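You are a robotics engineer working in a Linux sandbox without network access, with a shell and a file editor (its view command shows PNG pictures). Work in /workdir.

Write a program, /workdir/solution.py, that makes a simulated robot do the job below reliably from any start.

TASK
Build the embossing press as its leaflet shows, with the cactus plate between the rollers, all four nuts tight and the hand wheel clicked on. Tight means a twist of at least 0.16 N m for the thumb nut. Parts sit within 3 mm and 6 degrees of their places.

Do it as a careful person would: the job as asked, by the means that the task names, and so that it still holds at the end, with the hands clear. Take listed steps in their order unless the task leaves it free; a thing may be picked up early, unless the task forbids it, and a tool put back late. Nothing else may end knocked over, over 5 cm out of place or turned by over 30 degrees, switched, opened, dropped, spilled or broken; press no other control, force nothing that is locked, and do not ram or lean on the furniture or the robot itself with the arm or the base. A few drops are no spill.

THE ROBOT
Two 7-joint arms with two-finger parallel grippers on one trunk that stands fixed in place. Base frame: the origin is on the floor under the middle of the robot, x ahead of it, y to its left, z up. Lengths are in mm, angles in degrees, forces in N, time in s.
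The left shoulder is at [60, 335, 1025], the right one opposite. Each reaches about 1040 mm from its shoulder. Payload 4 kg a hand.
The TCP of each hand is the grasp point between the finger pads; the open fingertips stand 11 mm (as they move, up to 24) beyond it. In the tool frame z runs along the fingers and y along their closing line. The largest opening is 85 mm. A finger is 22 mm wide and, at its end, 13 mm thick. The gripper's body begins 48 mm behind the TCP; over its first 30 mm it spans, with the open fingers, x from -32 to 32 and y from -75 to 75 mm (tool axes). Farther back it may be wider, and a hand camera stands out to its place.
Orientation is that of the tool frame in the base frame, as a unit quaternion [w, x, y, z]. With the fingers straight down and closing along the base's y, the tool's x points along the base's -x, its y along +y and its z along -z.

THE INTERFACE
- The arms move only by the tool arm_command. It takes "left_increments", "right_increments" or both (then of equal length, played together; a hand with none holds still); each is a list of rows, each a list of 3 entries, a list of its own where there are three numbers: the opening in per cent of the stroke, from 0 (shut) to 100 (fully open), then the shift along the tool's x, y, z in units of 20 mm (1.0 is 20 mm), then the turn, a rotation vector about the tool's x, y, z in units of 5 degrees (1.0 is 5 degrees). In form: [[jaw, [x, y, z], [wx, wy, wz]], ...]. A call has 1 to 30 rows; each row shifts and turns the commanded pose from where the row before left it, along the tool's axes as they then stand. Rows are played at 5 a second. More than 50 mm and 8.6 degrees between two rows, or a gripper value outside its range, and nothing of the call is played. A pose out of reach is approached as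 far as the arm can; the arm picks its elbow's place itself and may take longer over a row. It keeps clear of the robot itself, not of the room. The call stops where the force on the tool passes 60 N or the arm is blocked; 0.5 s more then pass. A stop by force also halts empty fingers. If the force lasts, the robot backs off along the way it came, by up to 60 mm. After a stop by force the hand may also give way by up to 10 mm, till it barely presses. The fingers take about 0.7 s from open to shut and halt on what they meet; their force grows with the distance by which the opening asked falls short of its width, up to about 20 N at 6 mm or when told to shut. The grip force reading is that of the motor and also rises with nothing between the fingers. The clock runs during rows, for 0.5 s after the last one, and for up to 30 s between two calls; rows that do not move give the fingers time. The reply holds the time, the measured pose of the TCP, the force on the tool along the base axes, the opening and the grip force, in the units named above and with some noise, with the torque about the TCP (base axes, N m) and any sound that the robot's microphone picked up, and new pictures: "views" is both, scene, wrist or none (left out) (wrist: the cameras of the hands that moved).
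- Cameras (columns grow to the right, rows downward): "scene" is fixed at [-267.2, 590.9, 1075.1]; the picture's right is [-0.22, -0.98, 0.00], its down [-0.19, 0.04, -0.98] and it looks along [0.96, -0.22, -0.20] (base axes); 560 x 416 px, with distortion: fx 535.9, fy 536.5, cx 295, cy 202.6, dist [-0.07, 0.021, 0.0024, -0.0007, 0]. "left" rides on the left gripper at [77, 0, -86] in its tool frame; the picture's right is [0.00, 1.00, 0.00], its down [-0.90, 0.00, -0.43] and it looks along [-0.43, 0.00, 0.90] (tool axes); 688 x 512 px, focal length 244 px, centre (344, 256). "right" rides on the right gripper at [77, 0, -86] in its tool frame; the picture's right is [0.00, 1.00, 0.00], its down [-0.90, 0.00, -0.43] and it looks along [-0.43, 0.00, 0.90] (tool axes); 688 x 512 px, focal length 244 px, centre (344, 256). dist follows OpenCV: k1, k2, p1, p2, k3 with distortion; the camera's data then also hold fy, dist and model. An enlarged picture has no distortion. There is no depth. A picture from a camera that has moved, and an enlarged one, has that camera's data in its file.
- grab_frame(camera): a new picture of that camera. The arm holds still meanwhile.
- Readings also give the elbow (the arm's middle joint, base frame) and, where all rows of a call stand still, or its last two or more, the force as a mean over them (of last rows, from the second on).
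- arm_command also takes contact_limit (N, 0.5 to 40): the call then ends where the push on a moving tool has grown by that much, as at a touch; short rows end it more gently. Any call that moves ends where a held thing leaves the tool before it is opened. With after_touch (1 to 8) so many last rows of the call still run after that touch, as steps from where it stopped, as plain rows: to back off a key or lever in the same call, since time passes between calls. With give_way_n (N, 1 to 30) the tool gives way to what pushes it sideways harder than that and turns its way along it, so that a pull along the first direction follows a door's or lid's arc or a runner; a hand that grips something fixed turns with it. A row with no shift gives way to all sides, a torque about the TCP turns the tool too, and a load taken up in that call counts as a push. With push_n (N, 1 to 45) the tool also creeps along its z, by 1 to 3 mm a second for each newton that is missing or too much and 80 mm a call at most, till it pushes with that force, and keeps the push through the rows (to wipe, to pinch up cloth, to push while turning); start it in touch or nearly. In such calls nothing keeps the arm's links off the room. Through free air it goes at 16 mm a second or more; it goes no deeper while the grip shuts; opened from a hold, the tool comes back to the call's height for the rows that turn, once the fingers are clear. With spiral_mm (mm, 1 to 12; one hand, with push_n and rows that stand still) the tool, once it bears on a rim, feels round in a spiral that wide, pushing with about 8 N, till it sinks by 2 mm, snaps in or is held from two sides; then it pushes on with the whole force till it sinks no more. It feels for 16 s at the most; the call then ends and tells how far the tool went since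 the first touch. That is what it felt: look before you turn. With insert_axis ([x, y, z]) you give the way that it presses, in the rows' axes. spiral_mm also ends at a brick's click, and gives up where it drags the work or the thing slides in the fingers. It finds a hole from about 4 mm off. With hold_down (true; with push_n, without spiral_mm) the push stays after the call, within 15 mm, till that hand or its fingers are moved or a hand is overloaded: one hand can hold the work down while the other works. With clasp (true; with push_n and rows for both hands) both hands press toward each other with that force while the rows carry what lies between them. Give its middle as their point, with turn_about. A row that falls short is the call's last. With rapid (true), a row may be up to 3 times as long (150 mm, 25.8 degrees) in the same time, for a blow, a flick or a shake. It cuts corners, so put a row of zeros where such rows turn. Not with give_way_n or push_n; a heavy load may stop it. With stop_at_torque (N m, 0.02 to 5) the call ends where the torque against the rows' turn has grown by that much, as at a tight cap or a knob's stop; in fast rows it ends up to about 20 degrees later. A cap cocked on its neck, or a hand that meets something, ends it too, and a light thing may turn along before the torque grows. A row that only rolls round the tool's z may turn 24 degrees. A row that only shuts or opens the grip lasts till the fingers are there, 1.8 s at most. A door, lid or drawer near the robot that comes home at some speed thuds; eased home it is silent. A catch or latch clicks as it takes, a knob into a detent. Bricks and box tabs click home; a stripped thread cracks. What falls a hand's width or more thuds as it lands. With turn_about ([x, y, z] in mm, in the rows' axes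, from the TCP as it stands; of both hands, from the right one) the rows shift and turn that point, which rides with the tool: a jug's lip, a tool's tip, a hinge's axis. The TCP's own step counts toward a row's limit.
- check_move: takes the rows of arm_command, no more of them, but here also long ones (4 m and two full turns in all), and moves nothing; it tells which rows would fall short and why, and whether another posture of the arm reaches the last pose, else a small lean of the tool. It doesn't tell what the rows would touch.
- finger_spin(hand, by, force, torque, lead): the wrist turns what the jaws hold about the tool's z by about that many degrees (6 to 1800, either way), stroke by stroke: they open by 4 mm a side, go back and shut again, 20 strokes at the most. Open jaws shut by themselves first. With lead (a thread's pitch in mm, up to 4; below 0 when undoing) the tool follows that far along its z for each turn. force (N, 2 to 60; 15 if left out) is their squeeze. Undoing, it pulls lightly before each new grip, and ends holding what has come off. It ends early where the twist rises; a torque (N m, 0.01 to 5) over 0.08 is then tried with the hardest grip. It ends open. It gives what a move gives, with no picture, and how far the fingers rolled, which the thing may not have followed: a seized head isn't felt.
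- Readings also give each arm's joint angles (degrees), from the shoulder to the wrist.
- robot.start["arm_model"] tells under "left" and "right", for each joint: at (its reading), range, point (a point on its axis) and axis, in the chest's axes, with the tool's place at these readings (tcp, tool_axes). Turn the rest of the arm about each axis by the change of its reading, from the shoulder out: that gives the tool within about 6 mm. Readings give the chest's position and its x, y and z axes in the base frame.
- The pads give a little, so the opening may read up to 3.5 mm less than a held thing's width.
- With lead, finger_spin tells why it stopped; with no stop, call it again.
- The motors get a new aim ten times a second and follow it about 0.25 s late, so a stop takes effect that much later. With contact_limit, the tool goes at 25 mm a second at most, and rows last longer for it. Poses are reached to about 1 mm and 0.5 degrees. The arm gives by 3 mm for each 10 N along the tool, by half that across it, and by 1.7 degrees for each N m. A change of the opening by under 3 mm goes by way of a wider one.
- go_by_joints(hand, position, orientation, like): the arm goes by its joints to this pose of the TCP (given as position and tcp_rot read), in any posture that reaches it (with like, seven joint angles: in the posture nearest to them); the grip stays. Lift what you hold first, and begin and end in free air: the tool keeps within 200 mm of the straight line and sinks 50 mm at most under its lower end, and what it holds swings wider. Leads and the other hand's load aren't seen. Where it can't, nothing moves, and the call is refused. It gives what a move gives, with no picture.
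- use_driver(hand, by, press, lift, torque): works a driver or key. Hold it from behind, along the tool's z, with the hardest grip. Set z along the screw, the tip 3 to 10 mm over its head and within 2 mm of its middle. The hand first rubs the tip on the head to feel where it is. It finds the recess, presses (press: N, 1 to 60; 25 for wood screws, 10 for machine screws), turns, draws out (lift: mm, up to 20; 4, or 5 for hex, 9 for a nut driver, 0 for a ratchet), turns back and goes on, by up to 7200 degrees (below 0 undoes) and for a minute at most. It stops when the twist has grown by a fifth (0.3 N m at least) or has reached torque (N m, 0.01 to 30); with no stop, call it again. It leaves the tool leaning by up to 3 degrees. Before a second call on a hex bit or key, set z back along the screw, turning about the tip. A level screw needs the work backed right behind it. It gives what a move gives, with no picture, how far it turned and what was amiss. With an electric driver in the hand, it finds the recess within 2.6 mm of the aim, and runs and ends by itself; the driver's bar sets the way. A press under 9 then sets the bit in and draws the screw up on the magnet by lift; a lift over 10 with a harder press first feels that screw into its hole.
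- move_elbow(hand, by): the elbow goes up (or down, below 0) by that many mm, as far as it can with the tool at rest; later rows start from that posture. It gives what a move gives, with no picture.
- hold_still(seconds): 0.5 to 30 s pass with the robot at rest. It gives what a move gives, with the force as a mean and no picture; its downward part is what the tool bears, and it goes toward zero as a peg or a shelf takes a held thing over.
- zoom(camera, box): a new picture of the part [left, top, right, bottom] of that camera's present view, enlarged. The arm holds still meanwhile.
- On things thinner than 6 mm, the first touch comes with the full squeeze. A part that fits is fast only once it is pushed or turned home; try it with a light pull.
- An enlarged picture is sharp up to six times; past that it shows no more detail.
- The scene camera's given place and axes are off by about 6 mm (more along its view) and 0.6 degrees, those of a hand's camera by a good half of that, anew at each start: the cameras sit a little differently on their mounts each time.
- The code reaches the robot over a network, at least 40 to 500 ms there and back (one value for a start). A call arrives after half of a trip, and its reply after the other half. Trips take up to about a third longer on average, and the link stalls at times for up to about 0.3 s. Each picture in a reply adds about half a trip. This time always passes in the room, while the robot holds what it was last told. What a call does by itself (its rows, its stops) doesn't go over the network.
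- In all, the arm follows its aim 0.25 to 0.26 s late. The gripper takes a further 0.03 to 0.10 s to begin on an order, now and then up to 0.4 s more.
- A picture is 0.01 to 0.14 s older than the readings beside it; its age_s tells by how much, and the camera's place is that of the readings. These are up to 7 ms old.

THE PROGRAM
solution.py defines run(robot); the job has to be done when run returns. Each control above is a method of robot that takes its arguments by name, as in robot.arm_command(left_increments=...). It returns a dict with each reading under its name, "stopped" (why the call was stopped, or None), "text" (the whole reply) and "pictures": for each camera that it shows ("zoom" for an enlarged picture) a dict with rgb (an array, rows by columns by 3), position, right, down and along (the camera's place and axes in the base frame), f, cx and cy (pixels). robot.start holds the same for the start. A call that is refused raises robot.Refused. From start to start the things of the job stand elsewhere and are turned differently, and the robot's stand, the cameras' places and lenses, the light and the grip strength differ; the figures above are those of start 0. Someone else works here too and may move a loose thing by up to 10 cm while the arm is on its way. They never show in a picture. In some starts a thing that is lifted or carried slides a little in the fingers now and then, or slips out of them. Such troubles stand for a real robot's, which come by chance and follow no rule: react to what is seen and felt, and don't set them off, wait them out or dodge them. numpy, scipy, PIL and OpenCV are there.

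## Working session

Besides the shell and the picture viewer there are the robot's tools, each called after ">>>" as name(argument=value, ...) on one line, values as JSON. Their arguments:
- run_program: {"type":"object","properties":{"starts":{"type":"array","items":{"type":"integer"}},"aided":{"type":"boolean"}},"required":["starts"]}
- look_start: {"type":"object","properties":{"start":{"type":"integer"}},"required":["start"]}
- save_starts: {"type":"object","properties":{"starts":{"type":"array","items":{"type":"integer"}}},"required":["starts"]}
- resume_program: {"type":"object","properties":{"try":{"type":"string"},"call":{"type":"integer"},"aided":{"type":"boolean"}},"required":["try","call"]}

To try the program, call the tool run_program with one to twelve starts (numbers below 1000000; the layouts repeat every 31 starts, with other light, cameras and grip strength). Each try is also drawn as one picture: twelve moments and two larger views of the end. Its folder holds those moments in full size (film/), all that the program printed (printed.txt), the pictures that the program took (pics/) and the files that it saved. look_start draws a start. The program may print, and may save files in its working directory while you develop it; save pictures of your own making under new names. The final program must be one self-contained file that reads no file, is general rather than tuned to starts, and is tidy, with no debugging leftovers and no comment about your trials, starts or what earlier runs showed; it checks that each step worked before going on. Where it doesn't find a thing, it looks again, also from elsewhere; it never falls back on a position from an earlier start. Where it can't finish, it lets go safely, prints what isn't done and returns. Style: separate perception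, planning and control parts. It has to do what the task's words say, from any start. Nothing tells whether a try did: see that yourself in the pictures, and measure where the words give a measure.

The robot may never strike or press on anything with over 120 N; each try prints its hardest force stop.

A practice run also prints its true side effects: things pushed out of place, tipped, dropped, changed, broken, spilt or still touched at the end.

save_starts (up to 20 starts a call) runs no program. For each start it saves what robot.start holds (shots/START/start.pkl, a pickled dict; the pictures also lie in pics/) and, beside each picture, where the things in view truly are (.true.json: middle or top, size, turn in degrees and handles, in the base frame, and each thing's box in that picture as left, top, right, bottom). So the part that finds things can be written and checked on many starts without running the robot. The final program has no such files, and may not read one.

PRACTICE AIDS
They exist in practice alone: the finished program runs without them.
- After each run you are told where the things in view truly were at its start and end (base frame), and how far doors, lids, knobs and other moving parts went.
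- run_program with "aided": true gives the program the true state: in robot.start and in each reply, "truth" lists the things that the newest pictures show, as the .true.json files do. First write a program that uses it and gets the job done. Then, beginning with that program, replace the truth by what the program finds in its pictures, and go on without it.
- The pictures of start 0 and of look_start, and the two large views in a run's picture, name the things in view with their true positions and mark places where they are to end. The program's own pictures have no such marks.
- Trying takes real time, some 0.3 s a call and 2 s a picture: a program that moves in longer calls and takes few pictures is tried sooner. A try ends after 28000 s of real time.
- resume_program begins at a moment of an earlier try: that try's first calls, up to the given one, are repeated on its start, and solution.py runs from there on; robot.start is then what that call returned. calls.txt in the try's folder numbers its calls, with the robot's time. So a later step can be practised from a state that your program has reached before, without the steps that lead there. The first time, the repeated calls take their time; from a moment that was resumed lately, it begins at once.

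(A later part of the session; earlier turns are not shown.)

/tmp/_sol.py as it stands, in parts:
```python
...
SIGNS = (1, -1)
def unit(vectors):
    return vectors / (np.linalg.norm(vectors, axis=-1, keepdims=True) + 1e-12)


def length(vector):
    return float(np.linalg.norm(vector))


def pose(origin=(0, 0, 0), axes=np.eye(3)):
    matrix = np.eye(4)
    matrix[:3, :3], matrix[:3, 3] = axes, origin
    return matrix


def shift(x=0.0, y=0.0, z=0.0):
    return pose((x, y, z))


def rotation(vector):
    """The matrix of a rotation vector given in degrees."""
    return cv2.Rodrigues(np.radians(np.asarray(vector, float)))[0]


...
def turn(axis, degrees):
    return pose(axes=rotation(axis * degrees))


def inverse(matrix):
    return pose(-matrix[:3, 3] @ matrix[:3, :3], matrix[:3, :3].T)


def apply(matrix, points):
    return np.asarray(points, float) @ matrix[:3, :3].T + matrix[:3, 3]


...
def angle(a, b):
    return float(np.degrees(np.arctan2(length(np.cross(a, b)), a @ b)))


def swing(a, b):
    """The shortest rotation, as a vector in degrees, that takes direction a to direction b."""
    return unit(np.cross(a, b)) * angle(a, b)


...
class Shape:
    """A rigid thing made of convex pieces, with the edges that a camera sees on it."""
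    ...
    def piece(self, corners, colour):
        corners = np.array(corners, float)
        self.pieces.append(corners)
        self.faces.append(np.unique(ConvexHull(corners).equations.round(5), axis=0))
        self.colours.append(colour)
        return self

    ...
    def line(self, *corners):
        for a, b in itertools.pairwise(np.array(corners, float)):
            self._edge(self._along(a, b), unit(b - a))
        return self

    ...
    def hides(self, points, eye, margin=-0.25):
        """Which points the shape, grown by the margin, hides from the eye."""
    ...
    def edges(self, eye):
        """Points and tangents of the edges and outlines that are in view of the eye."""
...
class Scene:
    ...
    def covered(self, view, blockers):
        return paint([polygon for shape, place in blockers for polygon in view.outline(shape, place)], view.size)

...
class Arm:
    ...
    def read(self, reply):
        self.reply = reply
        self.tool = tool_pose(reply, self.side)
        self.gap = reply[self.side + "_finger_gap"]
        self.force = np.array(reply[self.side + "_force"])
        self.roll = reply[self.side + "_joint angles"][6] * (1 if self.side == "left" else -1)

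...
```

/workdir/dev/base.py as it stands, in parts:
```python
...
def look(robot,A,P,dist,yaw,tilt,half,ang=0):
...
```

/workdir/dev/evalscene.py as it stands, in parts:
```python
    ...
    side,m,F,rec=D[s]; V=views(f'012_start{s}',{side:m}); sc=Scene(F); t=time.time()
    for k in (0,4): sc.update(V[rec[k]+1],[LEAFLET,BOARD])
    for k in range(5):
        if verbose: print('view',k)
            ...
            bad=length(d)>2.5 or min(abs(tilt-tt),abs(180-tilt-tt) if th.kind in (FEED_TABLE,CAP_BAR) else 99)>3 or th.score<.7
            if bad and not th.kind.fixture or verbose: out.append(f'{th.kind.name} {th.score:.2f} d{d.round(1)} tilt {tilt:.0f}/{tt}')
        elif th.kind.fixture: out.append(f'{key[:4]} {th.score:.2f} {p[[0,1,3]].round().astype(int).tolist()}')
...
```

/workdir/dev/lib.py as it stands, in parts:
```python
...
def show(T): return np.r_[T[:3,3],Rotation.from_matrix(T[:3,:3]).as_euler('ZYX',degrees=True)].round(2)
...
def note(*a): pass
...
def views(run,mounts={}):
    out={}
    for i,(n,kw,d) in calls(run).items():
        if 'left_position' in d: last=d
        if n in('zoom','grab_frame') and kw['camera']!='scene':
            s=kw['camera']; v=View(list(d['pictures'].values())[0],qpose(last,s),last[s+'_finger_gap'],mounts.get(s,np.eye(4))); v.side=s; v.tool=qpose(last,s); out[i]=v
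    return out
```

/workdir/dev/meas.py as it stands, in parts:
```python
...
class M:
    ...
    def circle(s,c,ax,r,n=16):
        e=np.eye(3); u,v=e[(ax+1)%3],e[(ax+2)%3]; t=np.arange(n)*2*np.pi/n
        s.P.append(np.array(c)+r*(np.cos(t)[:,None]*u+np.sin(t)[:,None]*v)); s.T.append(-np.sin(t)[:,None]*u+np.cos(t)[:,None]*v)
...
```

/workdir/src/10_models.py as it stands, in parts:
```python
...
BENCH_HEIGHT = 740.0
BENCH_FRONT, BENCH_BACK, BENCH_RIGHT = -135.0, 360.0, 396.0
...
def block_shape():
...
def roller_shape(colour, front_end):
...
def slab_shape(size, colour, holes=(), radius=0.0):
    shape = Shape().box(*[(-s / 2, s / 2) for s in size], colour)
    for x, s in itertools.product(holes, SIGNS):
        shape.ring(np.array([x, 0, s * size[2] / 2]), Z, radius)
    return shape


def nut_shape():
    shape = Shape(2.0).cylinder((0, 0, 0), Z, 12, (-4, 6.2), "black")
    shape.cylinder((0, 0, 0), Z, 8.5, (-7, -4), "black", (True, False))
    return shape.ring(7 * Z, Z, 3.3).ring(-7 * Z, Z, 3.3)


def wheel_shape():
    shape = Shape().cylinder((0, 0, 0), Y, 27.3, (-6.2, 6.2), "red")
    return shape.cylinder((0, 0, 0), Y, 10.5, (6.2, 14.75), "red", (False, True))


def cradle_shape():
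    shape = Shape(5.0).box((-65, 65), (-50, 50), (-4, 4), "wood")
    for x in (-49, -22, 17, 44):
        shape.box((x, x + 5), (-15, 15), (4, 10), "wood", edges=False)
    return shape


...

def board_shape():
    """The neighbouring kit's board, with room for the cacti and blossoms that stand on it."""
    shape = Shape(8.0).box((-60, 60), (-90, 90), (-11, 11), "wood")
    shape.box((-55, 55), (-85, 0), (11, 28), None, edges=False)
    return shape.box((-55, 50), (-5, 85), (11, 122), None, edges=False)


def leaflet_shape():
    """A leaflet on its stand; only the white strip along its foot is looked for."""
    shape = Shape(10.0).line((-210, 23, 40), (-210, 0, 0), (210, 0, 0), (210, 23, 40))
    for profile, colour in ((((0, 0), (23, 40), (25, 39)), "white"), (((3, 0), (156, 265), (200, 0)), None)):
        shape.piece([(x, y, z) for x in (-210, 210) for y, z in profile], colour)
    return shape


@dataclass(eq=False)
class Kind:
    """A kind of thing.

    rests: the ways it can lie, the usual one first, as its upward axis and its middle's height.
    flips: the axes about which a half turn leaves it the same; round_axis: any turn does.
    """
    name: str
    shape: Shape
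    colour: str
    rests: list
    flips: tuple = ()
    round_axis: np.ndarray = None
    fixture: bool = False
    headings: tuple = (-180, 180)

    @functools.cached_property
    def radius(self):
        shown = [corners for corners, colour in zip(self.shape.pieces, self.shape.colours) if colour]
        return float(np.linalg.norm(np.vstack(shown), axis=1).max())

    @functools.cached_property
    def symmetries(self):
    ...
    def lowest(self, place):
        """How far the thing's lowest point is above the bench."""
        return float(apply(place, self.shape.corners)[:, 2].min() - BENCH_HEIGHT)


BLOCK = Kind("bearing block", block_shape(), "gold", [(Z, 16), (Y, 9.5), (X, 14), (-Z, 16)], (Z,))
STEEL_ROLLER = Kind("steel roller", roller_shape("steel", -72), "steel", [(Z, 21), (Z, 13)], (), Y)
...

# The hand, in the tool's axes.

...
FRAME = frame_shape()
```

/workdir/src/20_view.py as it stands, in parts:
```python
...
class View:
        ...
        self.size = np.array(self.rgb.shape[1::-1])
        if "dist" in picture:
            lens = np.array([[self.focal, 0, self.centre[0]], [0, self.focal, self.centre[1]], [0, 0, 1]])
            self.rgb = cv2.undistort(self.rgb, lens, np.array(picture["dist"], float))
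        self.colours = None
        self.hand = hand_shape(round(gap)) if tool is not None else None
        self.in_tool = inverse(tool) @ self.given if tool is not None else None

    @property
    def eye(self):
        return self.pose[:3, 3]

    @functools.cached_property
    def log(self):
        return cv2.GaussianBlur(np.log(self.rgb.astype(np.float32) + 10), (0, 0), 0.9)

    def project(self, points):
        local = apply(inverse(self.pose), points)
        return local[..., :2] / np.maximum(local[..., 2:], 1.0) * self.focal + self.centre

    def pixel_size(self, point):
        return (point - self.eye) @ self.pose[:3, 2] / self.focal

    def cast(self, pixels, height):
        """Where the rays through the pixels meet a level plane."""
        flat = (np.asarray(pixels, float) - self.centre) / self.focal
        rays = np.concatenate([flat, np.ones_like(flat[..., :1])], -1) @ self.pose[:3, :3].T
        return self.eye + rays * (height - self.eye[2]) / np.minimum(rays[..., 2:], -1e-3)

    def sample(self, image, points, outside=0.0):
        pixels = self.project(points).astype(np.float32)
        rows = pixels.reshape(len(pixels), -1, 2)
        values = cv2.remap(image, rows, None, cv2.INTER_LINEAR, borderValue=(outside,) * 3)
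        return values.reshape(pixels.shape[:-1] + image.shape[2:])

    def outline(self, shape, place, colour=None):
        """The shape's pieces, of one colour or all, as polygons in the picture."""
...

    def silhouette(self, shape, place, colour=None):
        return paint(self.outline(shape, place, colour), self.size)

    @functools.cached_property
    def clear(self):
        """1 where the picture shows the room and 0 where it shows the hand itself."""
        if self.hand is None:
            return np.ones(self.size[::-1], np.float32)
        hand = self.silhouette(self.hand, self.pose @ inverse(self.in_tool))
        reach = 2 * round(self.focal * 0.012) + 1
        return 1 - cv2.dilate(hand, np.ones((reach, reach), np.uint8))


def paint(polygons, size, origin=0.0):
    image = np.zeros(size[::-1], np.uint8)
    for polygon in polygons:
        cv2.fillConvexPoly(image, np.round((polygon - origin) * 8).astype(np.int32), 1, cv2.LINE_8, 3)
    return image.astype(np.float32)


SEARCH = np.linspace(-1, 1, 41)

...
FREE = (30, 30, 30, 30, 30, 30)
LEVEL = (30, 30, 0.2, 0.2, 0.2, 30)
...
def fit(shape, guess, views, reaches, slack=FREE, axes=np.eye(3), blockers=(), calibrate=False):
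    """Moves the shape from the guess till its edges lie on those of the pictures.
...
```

View /workdir/view/a.png

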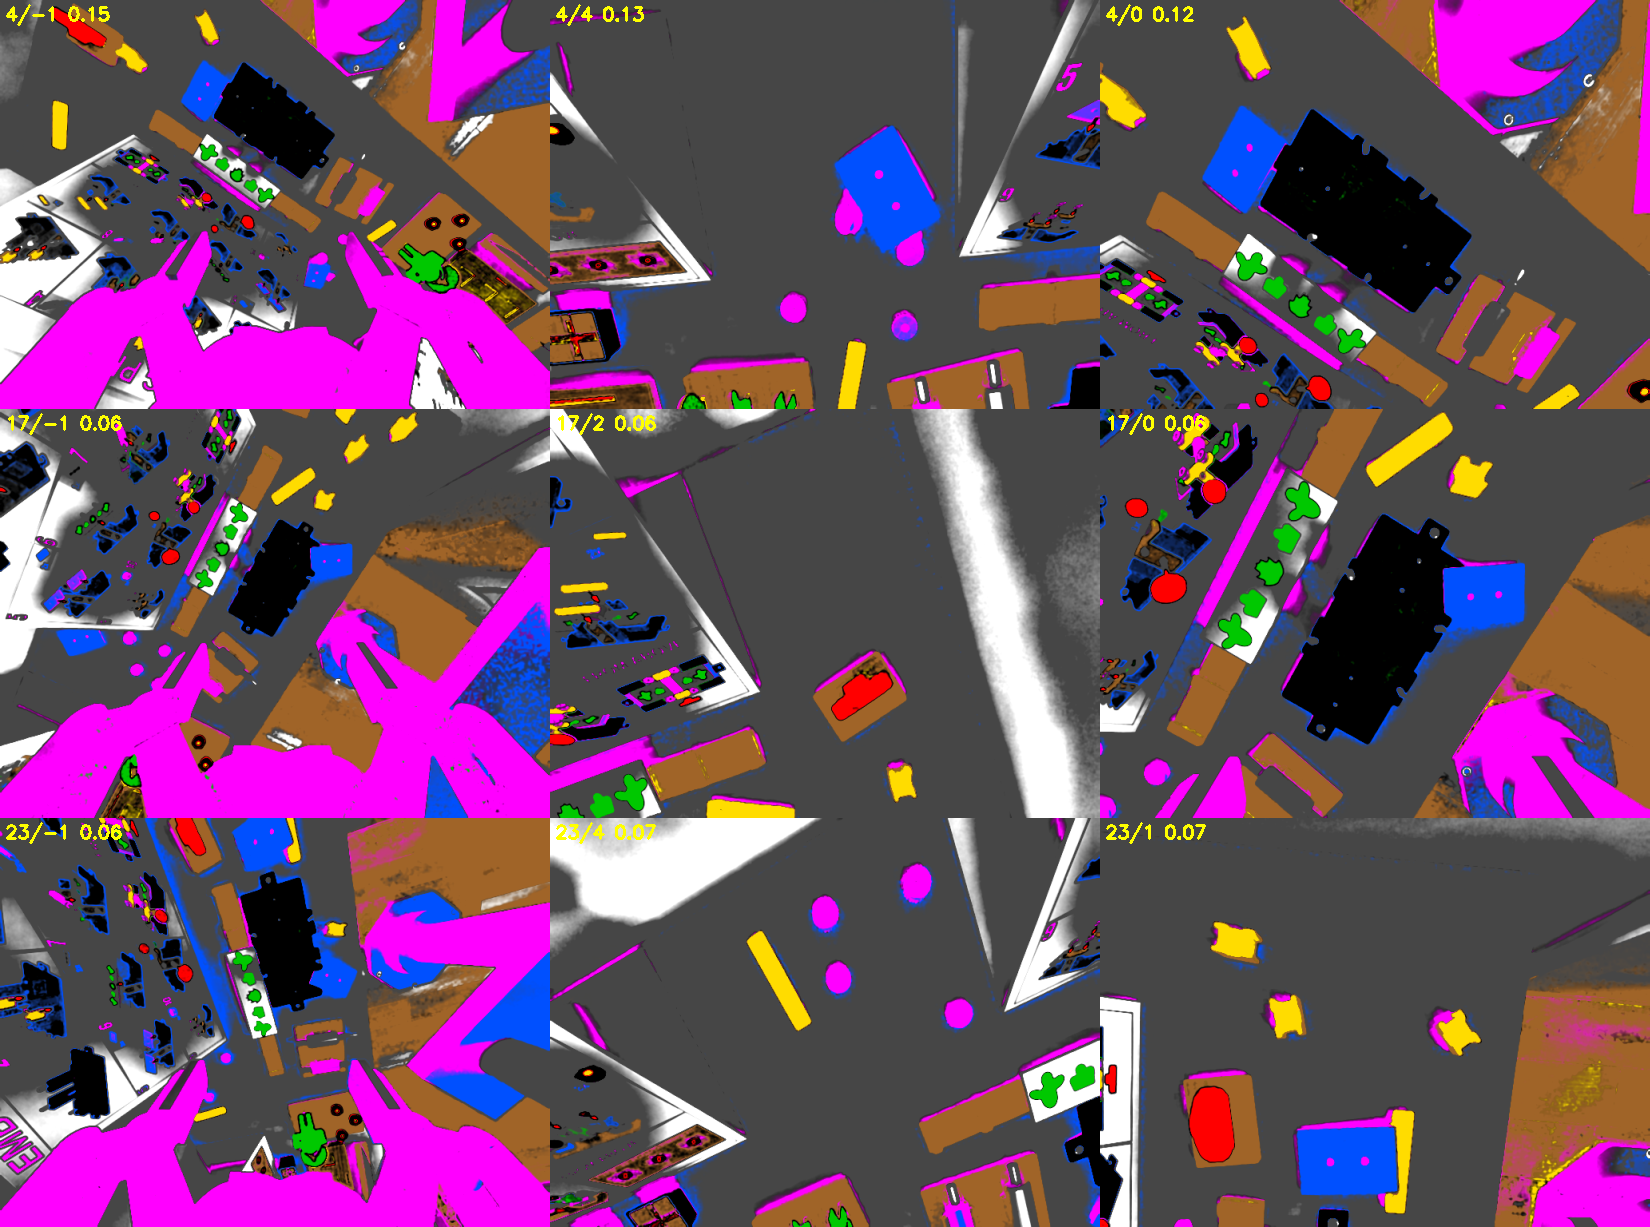

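```bash
cd /workdir; python3 - <<'E'
s=open('src/10_models.py').read()
a=s.index('def cradle_shape'); b=s.index('def board_shape'); s=s[:a]+s[b:]
a=s.index('def leaflet_shape'); b=s.index('@dataclass(eq=False)\nclass Kind')
s=s[:a]+'''def leaflet_shape():
    shape = Shape(10.0).line((-210, 46, 80), (-210, 0, 0), (210, 0, 0), (210, 46, 80))
    return shape.piece([(x, y, z) for x in (-210, 210) for y, z in ((0, 0), (153, 265), (200, 0))], "white")


'''+s[b:]
a=s.index('BLOCK = Kind('); b=s.index('# The hand, in')
s=s[:a]+'''BLOCK = Kind("bearing block", block_shape(), "gold", 10, [(Z, 16), (Y, 9.5), (X, 14), (-Z, 16)], (Z,))
STEEL_ROLLER = Kind("steel roller", roller_shape("steel", -72), "steel", 15, [(Z, 21), (Z, 13)], (), Y)
BLACK_ROLLER = Kind("black roller", roller_shape("black", -53), "black", 17, [(Z, 21), (Z, 13)], (Z,), Y)
FEED_TABLE = Kind("feed table", slab_shape((80, 54, 6), "slate", (-14, 14), 3.5), "slate", 17, [(Z, 3)], (X, Y, Z))
PLATE = Kind("cactus plate", slab_shape((170, 52, 6), "cream"), "cream", 24, [(Z, 19), (Z, 3)])
CAP_BAR = Kind("cap bar", slab_shape((84, 16, 10), "gold", (-29, 29), 3.6), "gold", 7, [(Z, 5), (Y, 8)], (X, Y, Z))
NUT = Kind("thumb nut", nut_shape(), "black", 9, [(Z, 7), (-Z, 7), (X, 12)], (), Z)
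WHEEL = Kind("hand wheel", wheel_shape(), "red", 9, [(Z, 31), (Y, 7), (-Y, 14.75)], (), Y)
PARTS = [PLATE, WHEEL, BLACK_ROLLER, FEED_TABLE, CAP_BAR, BLOCK, NUT, STEEL_ROLLER]
LEAFLET = Kind("leaflet", leaflet_shape(), "white", 0, [(Z, 0)])
BOARD = Kind("garden board", board_shape(), "wood", 45, [(Z, 11)], headings=(-9, 10))


'''+s[b:]
s=s.replace('''    colour: str
    rests: list''','''    colour: str
    girth: float
    rests: list''').replace("    fixture: bool = False\n","").replace('''    rests: the ways''','''    girth: the least width of a patch of its colour that is worth a closer look.
    rests: the ways''')
open('src/10_models.py','w').write(s)
E
cat > src/30_scene.py <<'E'


# ======================================================================================
# Perception: what lies where
# ======================================================================================

def ramp(values, low, high):
    return np.clip((values - low) / (high - low), 0, 1).astype(np.float32)


def blur(image, sigma):
    return cv2.GaussianBlur(image, (0, 0), sigma)


def grown(mask, pixels):
    return cv2.dilate(mask, np.ones((2 * round(pixels) + 1,) * 2, np.uint8))


def depth_within(mask):
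    return cv2.distanceTransform(np.asarray(mask, np.uint8), cv2.DIST_L2, 3)


def opened(mask, radius):
    """What is left of a mask when all that is thinner than a disc is taken away."""
    return depth_within(depth_within(mask) < radius) <= radius


def closed(mask, radius):
    return ~opened(~mask, radius)


class Colours:
    """For each colour of the kit, how much each pixel of a view looks like it beside the grey bench."""

    def __init__(self, view, bench):
        log = np.log(blur(view.rgb.astype(np.float32), 1.0) + 4)
        red, blue, light = log[..., 0] - log[..., 1], log[..., 2] - log[..., 1], log[..., 1]
        grey = (abs(red) < 0.11) & (abs(blue) < 0.11) & (bench > 0)
        if grey.sum() < 2000:
            grey = view.clear > 0
        plain = grey & (light >= np.percentile(light[grey][::7], 40))
        red, blue = red - np.median(red[plain][::7]), blue - np.median(blue[plain][::7])
        light = light - self.bench_light(view, light, grey & (abs(blue - red) < 0.06))
        tint = np.maximum(abs(red), abs(blue))
        self.green = ramp(np.maximum(red, blue), -0.08, -0.16)
        self.masks = {
            "gold": ramp(blue, -0.33, -0.45) * ramp(red, 0.04, 0.1) * ramp(red, 0.62, 0.52),
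            "wood": ramp(blue, -0.11, -0.17) * ramp(blue, -0.45, -0.35) * ramp(red, 0.09, 0.13) * ramp(red, 0.36, 0.28),
            "red": ramp(red, 0.4, 0.55) * ramp(blue, 0.1, 0.0) * ramp(blue, -0.5, -0.35),
            "black": ramp(light, -0.65, -0.95) * ramp(tint, 0.3, 0.2),
            "slate": ramp(light, -0.1, -0.25) * ramp(light, -1.2, -0.95) * ramp(blue - red, 0.02, 0.07) * ramp(tint, 0.2, 0.15),
            "steel": ramp(light, -0.9, -0.6) * ramp(tint, 0.16, 0.11),
            "bare": ramp(abs(light), 0.45, 0.3) * ramp(tint, 0.09, 0.06),
            "cream": np.maximum(ramp(light + 3 * (red - blue), 0.25, 0.4) * ramp(tint, 0.19, 0.15), self.green),
        }
        dx, dy = (cv2.Sobel(view.log, cv2.CV_32F, *order) / 8 for order in ((1, 0), (0, 1)))
        xx, yy, xy = (np.einsum("ijk,ijk->ij", a, b) for a, b in ((dx, dx), (dy, dy), (dx, dy)))
        self.grain = np.dstack([xx - yy, 2 * xy]) / (xx + yy + 0.03 ** 2)[..., None]

    @staticmethod
    def bench_light(view, light, grey):
        """The bare bench's brightness all over the picture, shade included."""
        cell = 16
        small = np.where(grey, light, np.nan)[cell // 2::cell, cell // 2::cell]
        reach = int(np.clip(65 / view.bench_pixel / cell, 3, 14))
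        padded = np.pad(small, reach, constant_values=np.nan)
        windows = np.sort(np.lib.stride_tricks.sliding_window_view(padded, (2 * reach + 1,) * 2)
                          .reshape(*small.shape, -1), axis=2)
        counts = np.isfinite(windows).sum(2, keepdims=True)
        local = np.take_along_axis(windows, (0.6 * counts).astype(int), 2)[..., 0]
        local = np.where(counts[..., 0] > 5, local, np.median(light[grey] if grey.any() else light))
        return cv2.resize(blur(local.astype(np.float32), 1.0), tuple(view.size))


def find_leaflets(views, press):
    """The leaflets at the back of the bench, found by the step from grey to white along their feet."""
    cell = 3.0
    xs, ys = np.meshgrid(np.arange(-950, BENCH_RIGHT, cell), np.arange(125, 230, cell))
    kernel = np.pad(np.ones(round(420 / cell) + 1), 10, constant_values=-0.5)[None]
    found = []
    for yaw in (0, -3, 3):
        axes = press @ shift(y=160) @ turn(Z, yaw) @ shift(y=-160)
        steps, seen = np.zeros(xs.shape), np.zeros(xs.shape)
        for view in views:
            near, far = (view.sample(view.log, apply(axes, np.stack([xs, ys + y, 0 * xs], -1)), np.nan).min(2)
                         for y in (-3, 3))
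            valid = np.isfinite(far - near) & (view.sample(view.clear, apply(axes, np.stack([xs, ys, 0 * xs], -1))) > 0.9)
            steps += np.where(valid, ramp(far - near, 0.05, 0.3) - 0.45, 0)
            seen += valid
        score = cv2.filter2D(steps / np.maximum(seen, 1), -1, kernel, borderType=cv2.BORDER_CONSTANT)
        for _ in range(2):
            peak = np.unravel_index(score.argmax(), score.shape)
            found.append((score[peak], axes @ shift(xs[peak], ys[peak])))
            score[abs(xs - xs[peak]) < 430] = 0
    leaflets = []
    for score, place in sorted(found, key=lambda pair: -pair[0]):
        if score > 4 and all(length(place[:3, 3] - other[:3, 3]) > 400 for other in leaflets):
            leaflets.append(fit(LEAFLET.shape, place, views, (5, 3), (5, 3, 0.1, 0.1, 0.1, 1)).place)
    return leaflets


def resting_turns(kind, rest, press):
    """The orientations in which to look for a thing that rests in a certain way."""
    upright = rotation(swing(rest, Z) if rest[2] > -0.5 else 180 * X)
    low, high = kind.headings
    if kind.round_axis is not None and abs(kind.round_axis @ rest) > 0.5:
        high = low + 1
    elif kind is PLATE or any(abs(axis @ rest) > 0.5 for axis in kind.flips):
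        high = low + 180
    step = float(np.clip(400 / kind.radius, 3, 15))
    return [press[:3, :3] @ rotation(a * Z) @ upright for a in np.arange(low, high, step)]


def match(kind, view, layers, seed, height, turns):
    """Slides the thing's outline, at each orientation, over the picture round a pixel.

    The layers hold the thing's colour and the direction of the picture's edges. Gives pairs of a
    score and a pose, the best first.
    """
    origin = view.cast(seed, BENCH_HEIGHT + height)
    scale = min(1.0, view.pixel_size(origin) / max(0.9, kind.radius / 36))
    half = int(1.2 * kind.radius / view.pixel_size(origin) * scale) + 5
    slide = half * 2 // 3
    side = 2 * (half + slide) + 1
    warp = np.array([[3 * scale, 0, 0], [0, 3 * scale, 0]], float)
    warp[:, 2] = 3 * (half + slide - seed * scale) + 1
    window = cv2.warpAffine(layers, warp, (3 * side,) * 2, borderValue=(0.45, 0, 0))
    window = cv2.resize(window, (side, side), interpolation=cv2.INTER_AREA)
    window[..., 1:] = 2 * blur(window[..., 1:], 1.0)
    found = []
    for axes in turns:
        place = pose(origin, axes)
        polygons = [(polygon - seed) * scale + half for polygon in view.outline(kind.shape, place, kind.colour)]
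        inside = paint(polygons, (2 * half + 1,) * 2)
        rim = (grown(inside, 4) - grown(inside, 1)) * (kind.colour != "steel")
        template = np.zeros((*inside.shape, 3), np.float32)
        template[..., 0] = 0.7 * inside / (inside.sum() + 1) - 0.3 * rim / (rim.sum() + 1)
        points, tangents = kind.shape.edges(apply(inverse(place), view.eye))
        pixels = view.project(apply(place, points))
        dx, dy = unit(view.project(apply(place, points + 0.1 * tangents)) - pixels).T
        u, v = np.clip(np.round((pixels - seed) * scale + half), 0, 2 * half).astype(int).T
        np.add.at(template[..., 1:], (v, u), np.stack([dy * dy - dx * dx, -2 * dx * dy], 1) * 0.6 / (len(u) + 1))
        _, score, _, peak = cv2.minMaxLoc(cv2.matchTemplate(window, template, cv2.TM_CCORR))
        found.append((score, pose(view.cast(seed + (np.array(peak) - slide) / scale, origin[2]), axes)))
    return sorted(found, key=lambda pair: -pair[0])


@dataclass(eq=False)
class Thing:
    kind: Kind
    place: np.ndarray
    score: float = 1.0
    level: bool = True
    views: list = field(default_factory=list)

    @property
    def position(self):
        return self.place[:3, 3]


class Scene:
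    """The press with the parts seated in it, the things found lying about, and a plan of the bench top."""

    PASSABLE = 0.5
    UNSEEN, BARE, WOOD = range(3)

    def __init__(self, press):
        self.press = press
        self.seated = []
        self.things = []
        xs, ys = np.meshgrid(np.arange(-490, BENCH_RIGHT, 3.0), np.arange(BENCH_FRONT, BENCH_BACK, 3.0))
        self.cells = np.stack([xs, ys, 0 * xs], -1)
        self.plan = np.full(xs.shape, self.UNSEEN)

    def all(self, kind):
        return [thing for thing in self.things if thing.kind is kind]

    def solids(self, without=None):
        return [(FRAME, self.press)] + [(thing.kind.shape, thing.place) for thing in self.seated + self.things
                                        if thing is not without]

    def blockers(self, view, point, radius, without=None):
        """The solids that may hide something round a point."""
        low, high = view.project(point) + np.outer((-1, 1), [radius / view.pixel_size(point)] * 2)
        near = []
        for shape, place in self.solids(without):
            pixels = view.project(apply(place, shape.corners))
            if (pixels.max(0) > low).all() and (pixels.min(0) < high).all():
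                near.append((shape, place))
        return near

    def bench_pixels(self, view):
        """The pixels that show the bench top or what lies on it."""
        pixels = np.stack(np.meshgrid(*[np.arange(0, n, 4) + 1.5 for n in view.size]), -1)
        x, y, _ = np.moveaxis(apply(inverse(self.press), view.cast(pixels, BENCH_HEIGHT)), 2, 0)
        on_top = (x > self.cells[0, 0, 0]) & (x < BENCH_RIGHT) & (y > BENCH_FRONT) & (y < BENCH_BACK)
        mask = cv2.resize(on_top.astype(np.float32), tuple(view.size), interpolation=cv2.INTER_NEAREST) * view.clear
        return mask * (1 - covered(view, [(LEAFLET.shape, leaflet.place) for leaflet in self.all(LEAFLET)]))

    def colours(self, view):
        if view.colours is None:
            view.colours = Colours(view, self.bench_pixels(view))
        return view.colours

    def fill(self, kind, place, view, blockers):
        """How much of the thing's outline has its colour, and what share of it the view can show."""
        polygons = view.outline(kind.shape, place, kind.colour)
        low, high = np.vstack(polygons).min(0), np.vstack(polygons).max(0)
        stride = (high - low).max() / 24
        rows, columns = np.nonzero(paint([(polygon - low) / stride for polygon in polygons], (25, 25)))
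        points = view.cast(low + stride * np.stack([columns, rows], 1), place[2, 3])
        colour = view.sample(self.colours(view).masks[kind.colour], points)
        shown = view.sample(view.clear, points) > 0.9
        for shape, other in blockers:
            local = inverse(other)
            shown &= (colour > 0.5) | ~shape.hides(apply(local, points), apply(local, view.eye), margin=0.5)
        return float(colour[shown].sum() / (shown.sum() + 1e-6)), float(shown.mean())

    def rated(self, kind, guess, views, reaches, slack, blockers):
        result = fit(kind.shape, guess, views, reaches, slack, blockers=blockers)
        fill, shown = self.fill(kind, result.place, views[0], blockers)
        score = result.support * min(1.0, fill / 0.75) * min(1.0, 0.5 + shown)
        return Thing(kind, result.place, score * (kind.lowest(result.place) > -2.5), slack is LEVEL, views)

    def lying(self, kind, guess, views, blockers):
        """Fits a thing that rests in one of its usual ways, if the guess is near one."""
        for (up, height), same in itertools.product(kind.rests, kind.symmetries):
            axis = (guess @ same)[:3, :3] @ up
            if angle(axis, Z) < 9 and abs(guess[2, 3] - BENCH_HEIGHT - height) < 4:
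                start = pose(views[0].slide(guess[:3, 3], height), rotation(swing(axis, Z)) @ guess[:3, :3])
                return self.rated(kind, start, views, (max(3, kind.radius / 10), 2, 1), LEVEL, blockers)
        return None

    def leaning(self, kind, guess, views, blockers):
        """Fits a thing at any height and tilt near the guess."""
        reaches = (max(4, kind.radius / 9), 3, 1.5, 1)
        best = self.rated(kind, guess, views, reaches, FREE, blockers)
        axes = [unit(axis * [1, 1, 0]) for axis in guess[:3, :3].T if abs(axis[2]) < 0.6]
        angles = {PLATE: (15, 32), NUT: (25, 50)}.get(kind, (14,))
        for lean in [0 * Z] + [sign * a * axis for a in angles for axis in axes for sign in SIGNS]:
            if best.score > 0.88:
                break
            start = pose(guess[:3, 3], rotation(lean) @ guess[:3, :3])
            height = start[2, 3] - BENCH_HEIGHT - kind.lowest(start) + (0 if lean.any() else 12)
            start[:3, 3] = views[0].slide(start[:3, 3], height)
            best = max(best, self.rated(kind, start, views, reaches, FREE, blockers), key=lambda thing: thing.score)
        return best

    def locate(self, kind, guess, views, without=None, flat=None):
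        """Fits a thing near a guess, as resting in a usual way unless the pictures speak against it."""
        blockers = self.blockers(views[0], guess[:3, 3], 1.3 * kind.radius, without)
        flat = flat or self.lying(kind, guess, views, blockers)
        if flat and (kind is BOARD or flat.score > (0.93 if kind in (FEED_TABLE, PLATE, CAP_BAR) else 0.72)):
            return flat
        free = self.leaning(kind, flat.place if flat else guess, views, blockers)
        flat = flat or self.lying(kind, free.place, views, blockers)
        return flat if flat and flat.score > free.score - 0.06 else free

    def seeds(self, kind, view, anywhere):
        """Yields pixels near which an unknown thing of the kind may lie, with the layers for matching."""
        colours, pixel = self.colours(view), view.bench_pixel
        bench, tried = self.bench_pixels(view), np.zeros(view.size[::-1], np.uint8)
        known = None
        for _ in range(12):
            if known != len(self.things):
                known = len(self.things)
                alike = [(thing.kind.shape, thing.place) for thing in self.things + self.seated
                         if kind.colour in thing.kind.shape.colours or thing.kind is BOARD and kind is not FEED_TABLE]
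                free = bench * (1 - grown(covered(view, alike), 1.5 / pixel))
                colour = colours.masks[kind.colour] * free
                patches = colour > 0.5
                if kind is STEEL_ROLLER and anywhere:
                    patches &= closed(patches & (np.linalg.norm(colours.grain, axis=2) > 0.4), 16 / pixel)
                elif kind is STEEL_ROLLER:
                    patches &= closed(colours.masks["wood"] > 0.5, 20 / pixel)
                patches = opened(closed(patches, (20 if kind is BOARD else 3) / pixel), kind.girth / 2 / pixel)
                if not patches.any():
                    return
                weight = cv2.blur(cv2.blur(patches.astype(np.float32), (round(kind.radius / pixel),) * 2), (9, 9)) * patches
                unknown = np.maximum(covered(view, self.solids()), 1 - view.clear) * (colour < 0.5)
                layers = np.dstack([colour + 0.45 * unknown, colours.grain * free[..., None]])
            _, strength, _, seed = cv2.minMaxLoc(weight * (1 - tried))
            if strength < 0.15:
                return
            cv2.circle(tried, seed, round(0.9 * kind.radius / pixel), 1, -1)
            yield np.array(seed, float), layers

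    def search(self, kind, view, anywhere=False):
        """Adds the things of a kind that the view shows and that aren't known yet."""
        for seed, layers in self.seeds(kind, view, anywhere):
            best = None
            for up, height in kind.rests:
                found = match(kind, view, layers, seed, height, resting_turns(kind, up, self.press))
                blockers = self.blockers(view, found[0][1][:3, 3], 1.3 * kind.radius)
                for score, guess in found[:2]:
                    if score > max(0.65, found[0][0] - 0.04):
                        thing = self.lying(kind, guess, [view], blockers)
                        best = thing if best is None or thing.score > best.score + 0.04 else best
                note("   seed", kind.name, seed, round(found[0][0], 2), best and round(best.score, 2))
                if found[0][0] < 0.45 or best and best.score > 0.75:
                    break
            if best and best.score > 0.3:
                best = self.locate(kind, best.place, [view], flat=best)
                if best.score > self.PASSABLE and not self.outdone(best):
                    note("   new", kind.name, show(inverse(self.press) @ best.place), round(best.score, 2))
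                    self.things.append(best)

    def outdone(self, new):
        """Whether a better-founded thing of the same colour takes the new one's room; worse ones are dropped."""
        rivals = [thing for thing in self.things if thing.kind.colour == new.kind.colour
                  and length(thing.position - new.position) < 0.9 * min(thing.kind.radius, new.kind.radius)]
        if any(thing.score >= new.score for thing in rivals):
            return True
        self.things = [thing for thing in self.things if thing not in rivals]
        return False

    def check(self, thing, view):
        """Corrects a known thing by a new view, or drops it if it isn't there."""
        blockers = self.blockers(view, thing.position, 1.3 * thing.kind.radius, thing)
        fill, shown = self.fill(thing.kind, thing.place, view, blockers)
        if shown < 0.7:
            return
        again = self.locate(thing.kind, thing.place, [view], thing) if fill > 0.3 else None
        if again and not again.level and thing.views:
            both = self.locate(thing.kind, again.place, [view, thing.views[0]], thing)
            again = both if both.score > again.score - 0.08 else again
        if again is None or again.score < 0.8 * self.PASSABLE:
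            note("   gone", thing.kind.name, show(inverse(self.press) @ thing.place), round(fill, 2), again and round(again.score, 2))
            self.things.remove(thing)
            return
        sharper = not thing.views or view.pixel_size(thing.position) < thing.views[0].pixel_size(thing.position)
        if again.score > thing.score - 0.15 * sharper or again.score > 0.7 and length(again.position - thing.position) > 4:
            thing.place, thing.score, thing.level, thing.views = again.place, again.score, again.level, again.views

    def chart(self, view):
        """Enters in the plan where the view shows bare bench and where a wooden holder."""
        masks, bench = self.colours(view).masks, self.bench_pixels(view)
        for state, mask, height in ((self.BARE, masks["bare"], 0), (self.WOOD, masks["wood"], 10)):
            patches = opened(mask * bench > 0.5, 2.5 / view.bench_pixel).astype(np.float32)
            self.plan[view.sample(patches, apply(self.press, self.cells + height * Z)) > 0.5] = state

    def update(self, view, kinds=PARTS):
        """Checks the known things against a new view, drops those that have gone, and adds new ones."""
        self.chart(view)
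        for thing in [thing for thing in self.things if thing.kind in kinds]:
            self.check(thing, view)
        for kind in kinds:
            if kind not in (STEEL_ROLLER, BOARD) or not any(thing.kind is kind for thing in self.things + self.seated):
                self.search(kind, view)
E
python3 - <<'E'
s=open('/workdir/src/20_view.py').read()
s=s.replace('''    def cast(self, pixels, height):''','''    @property
    def bench_pixel(self):
        """The size of a pixel on the bench, in the middle of the picture."""
        return self.pixel_size(self.cast(self.size / 2, BENCH_HEIGHT))

    def slide(self, point, height):
        """The point at a height over the bench that the camera sees in the same place as this one."""
        return self.cast(self.project(point), BENCH_HEIGHT + height)

    def cast(self, pixels, height):''')
s=s.replace('''    def silhouette(self, shape, place, colour=None):
        return paint(self.outline(shape, place, colour), self.size)

''','').replace("hand = self.silhouette(self.hand, self.pose @ inverse(self.in_tool))","hand = covered(self, [(self.hand, self.pose @ inverse(self.in_tool))])")
s=s.replace('''SEARCH = np''','''def covered(view, solids):
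    """1 where the view shows one of the solids, given as pairs of a shape and a pose."""
    return paint([polygon for shape, place in solids for polygon in view.outline(shape, place)], view.size)


SEARCH = np''')
open('/workdir/src/20_view.py','w').write(s)
s=open('/workdir/dev/evalscene.py').read()
s=s.replace("    for k in (0,4): sc.update(V[rec[k]+1],[LEAFLET,BOARD])\n","    sc.things+=[Thing(LEAFLET,p) for p in find_leaflets([V[rec[k]] for k in range(5)],F)]\n    for k in (3,4): sc.update(V[rec[k]],[BOARD])\n").replace("th.kind.fixture","th.kind not in PARTS").replace("not th.kind not in PARTS","th.kind in PARTS").replace("{tt}'","{tt:.0f}'")
open('/workdir/dev/evalscene.py','w').write(s)
E
export OMP_NUM_THREADS=1 OPENBLAS_NUM_THREADS=1; python3 dev/evalscene.py 4 17 2>&1 | cut -c1-1500 | tail -30
```

```text
4 21s leaf 1.00 [4, 165, 0]; leaf 1.00 [-637, 161, 0]; boar 0.71 [-410, -3, 0]; cap bar 0.87 d[-2.1  1.4 -0. ] tilt 0/0; hand wheel 0.68 d[-2.9  1.  -0. ] tilt 0/0; cap bar 0.80 d[-5.9 -1.4 18. ] tilt 30/0; feed table 0.72 d[ 0.2  0.1 -6.9] tilt 0/10; thumb nut 0.73 d[-1.7  1.3 -3. ] tilt 0/47
17 18s leaf 1.00 [-3, 164, 0]; leaf 1.00 [-637, 159, 0]; boar 0.84 [-410, -5, 0]; feed table 0.89 d[-0.5  2.4 -1.3] tilt 9/8; thumb nut 0.64 d[-2.7 -0.5  4.1] tilt 14/0; steel roller 0.67 d[15.1 -3.9 -0. ] tilt 0/0; hand wheel 0.69 d[-0.4 -0.5  0. ] tilt 0/0; bearing block 0.92 d[-2.1  1.6  0. ] tilt 0/0; bearing block 0.90 d[-1.9  1.8  0. ] tilt 0/0; black roller 0.78 d[-2.5  1.  -0.1] tilt 0/0; thumb nut 0.79 d[-1.3  1.  -1.8] tilt 4/0; feed table 0.87 d[-2.3 -1.  -0.2] tilt 0/0
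```

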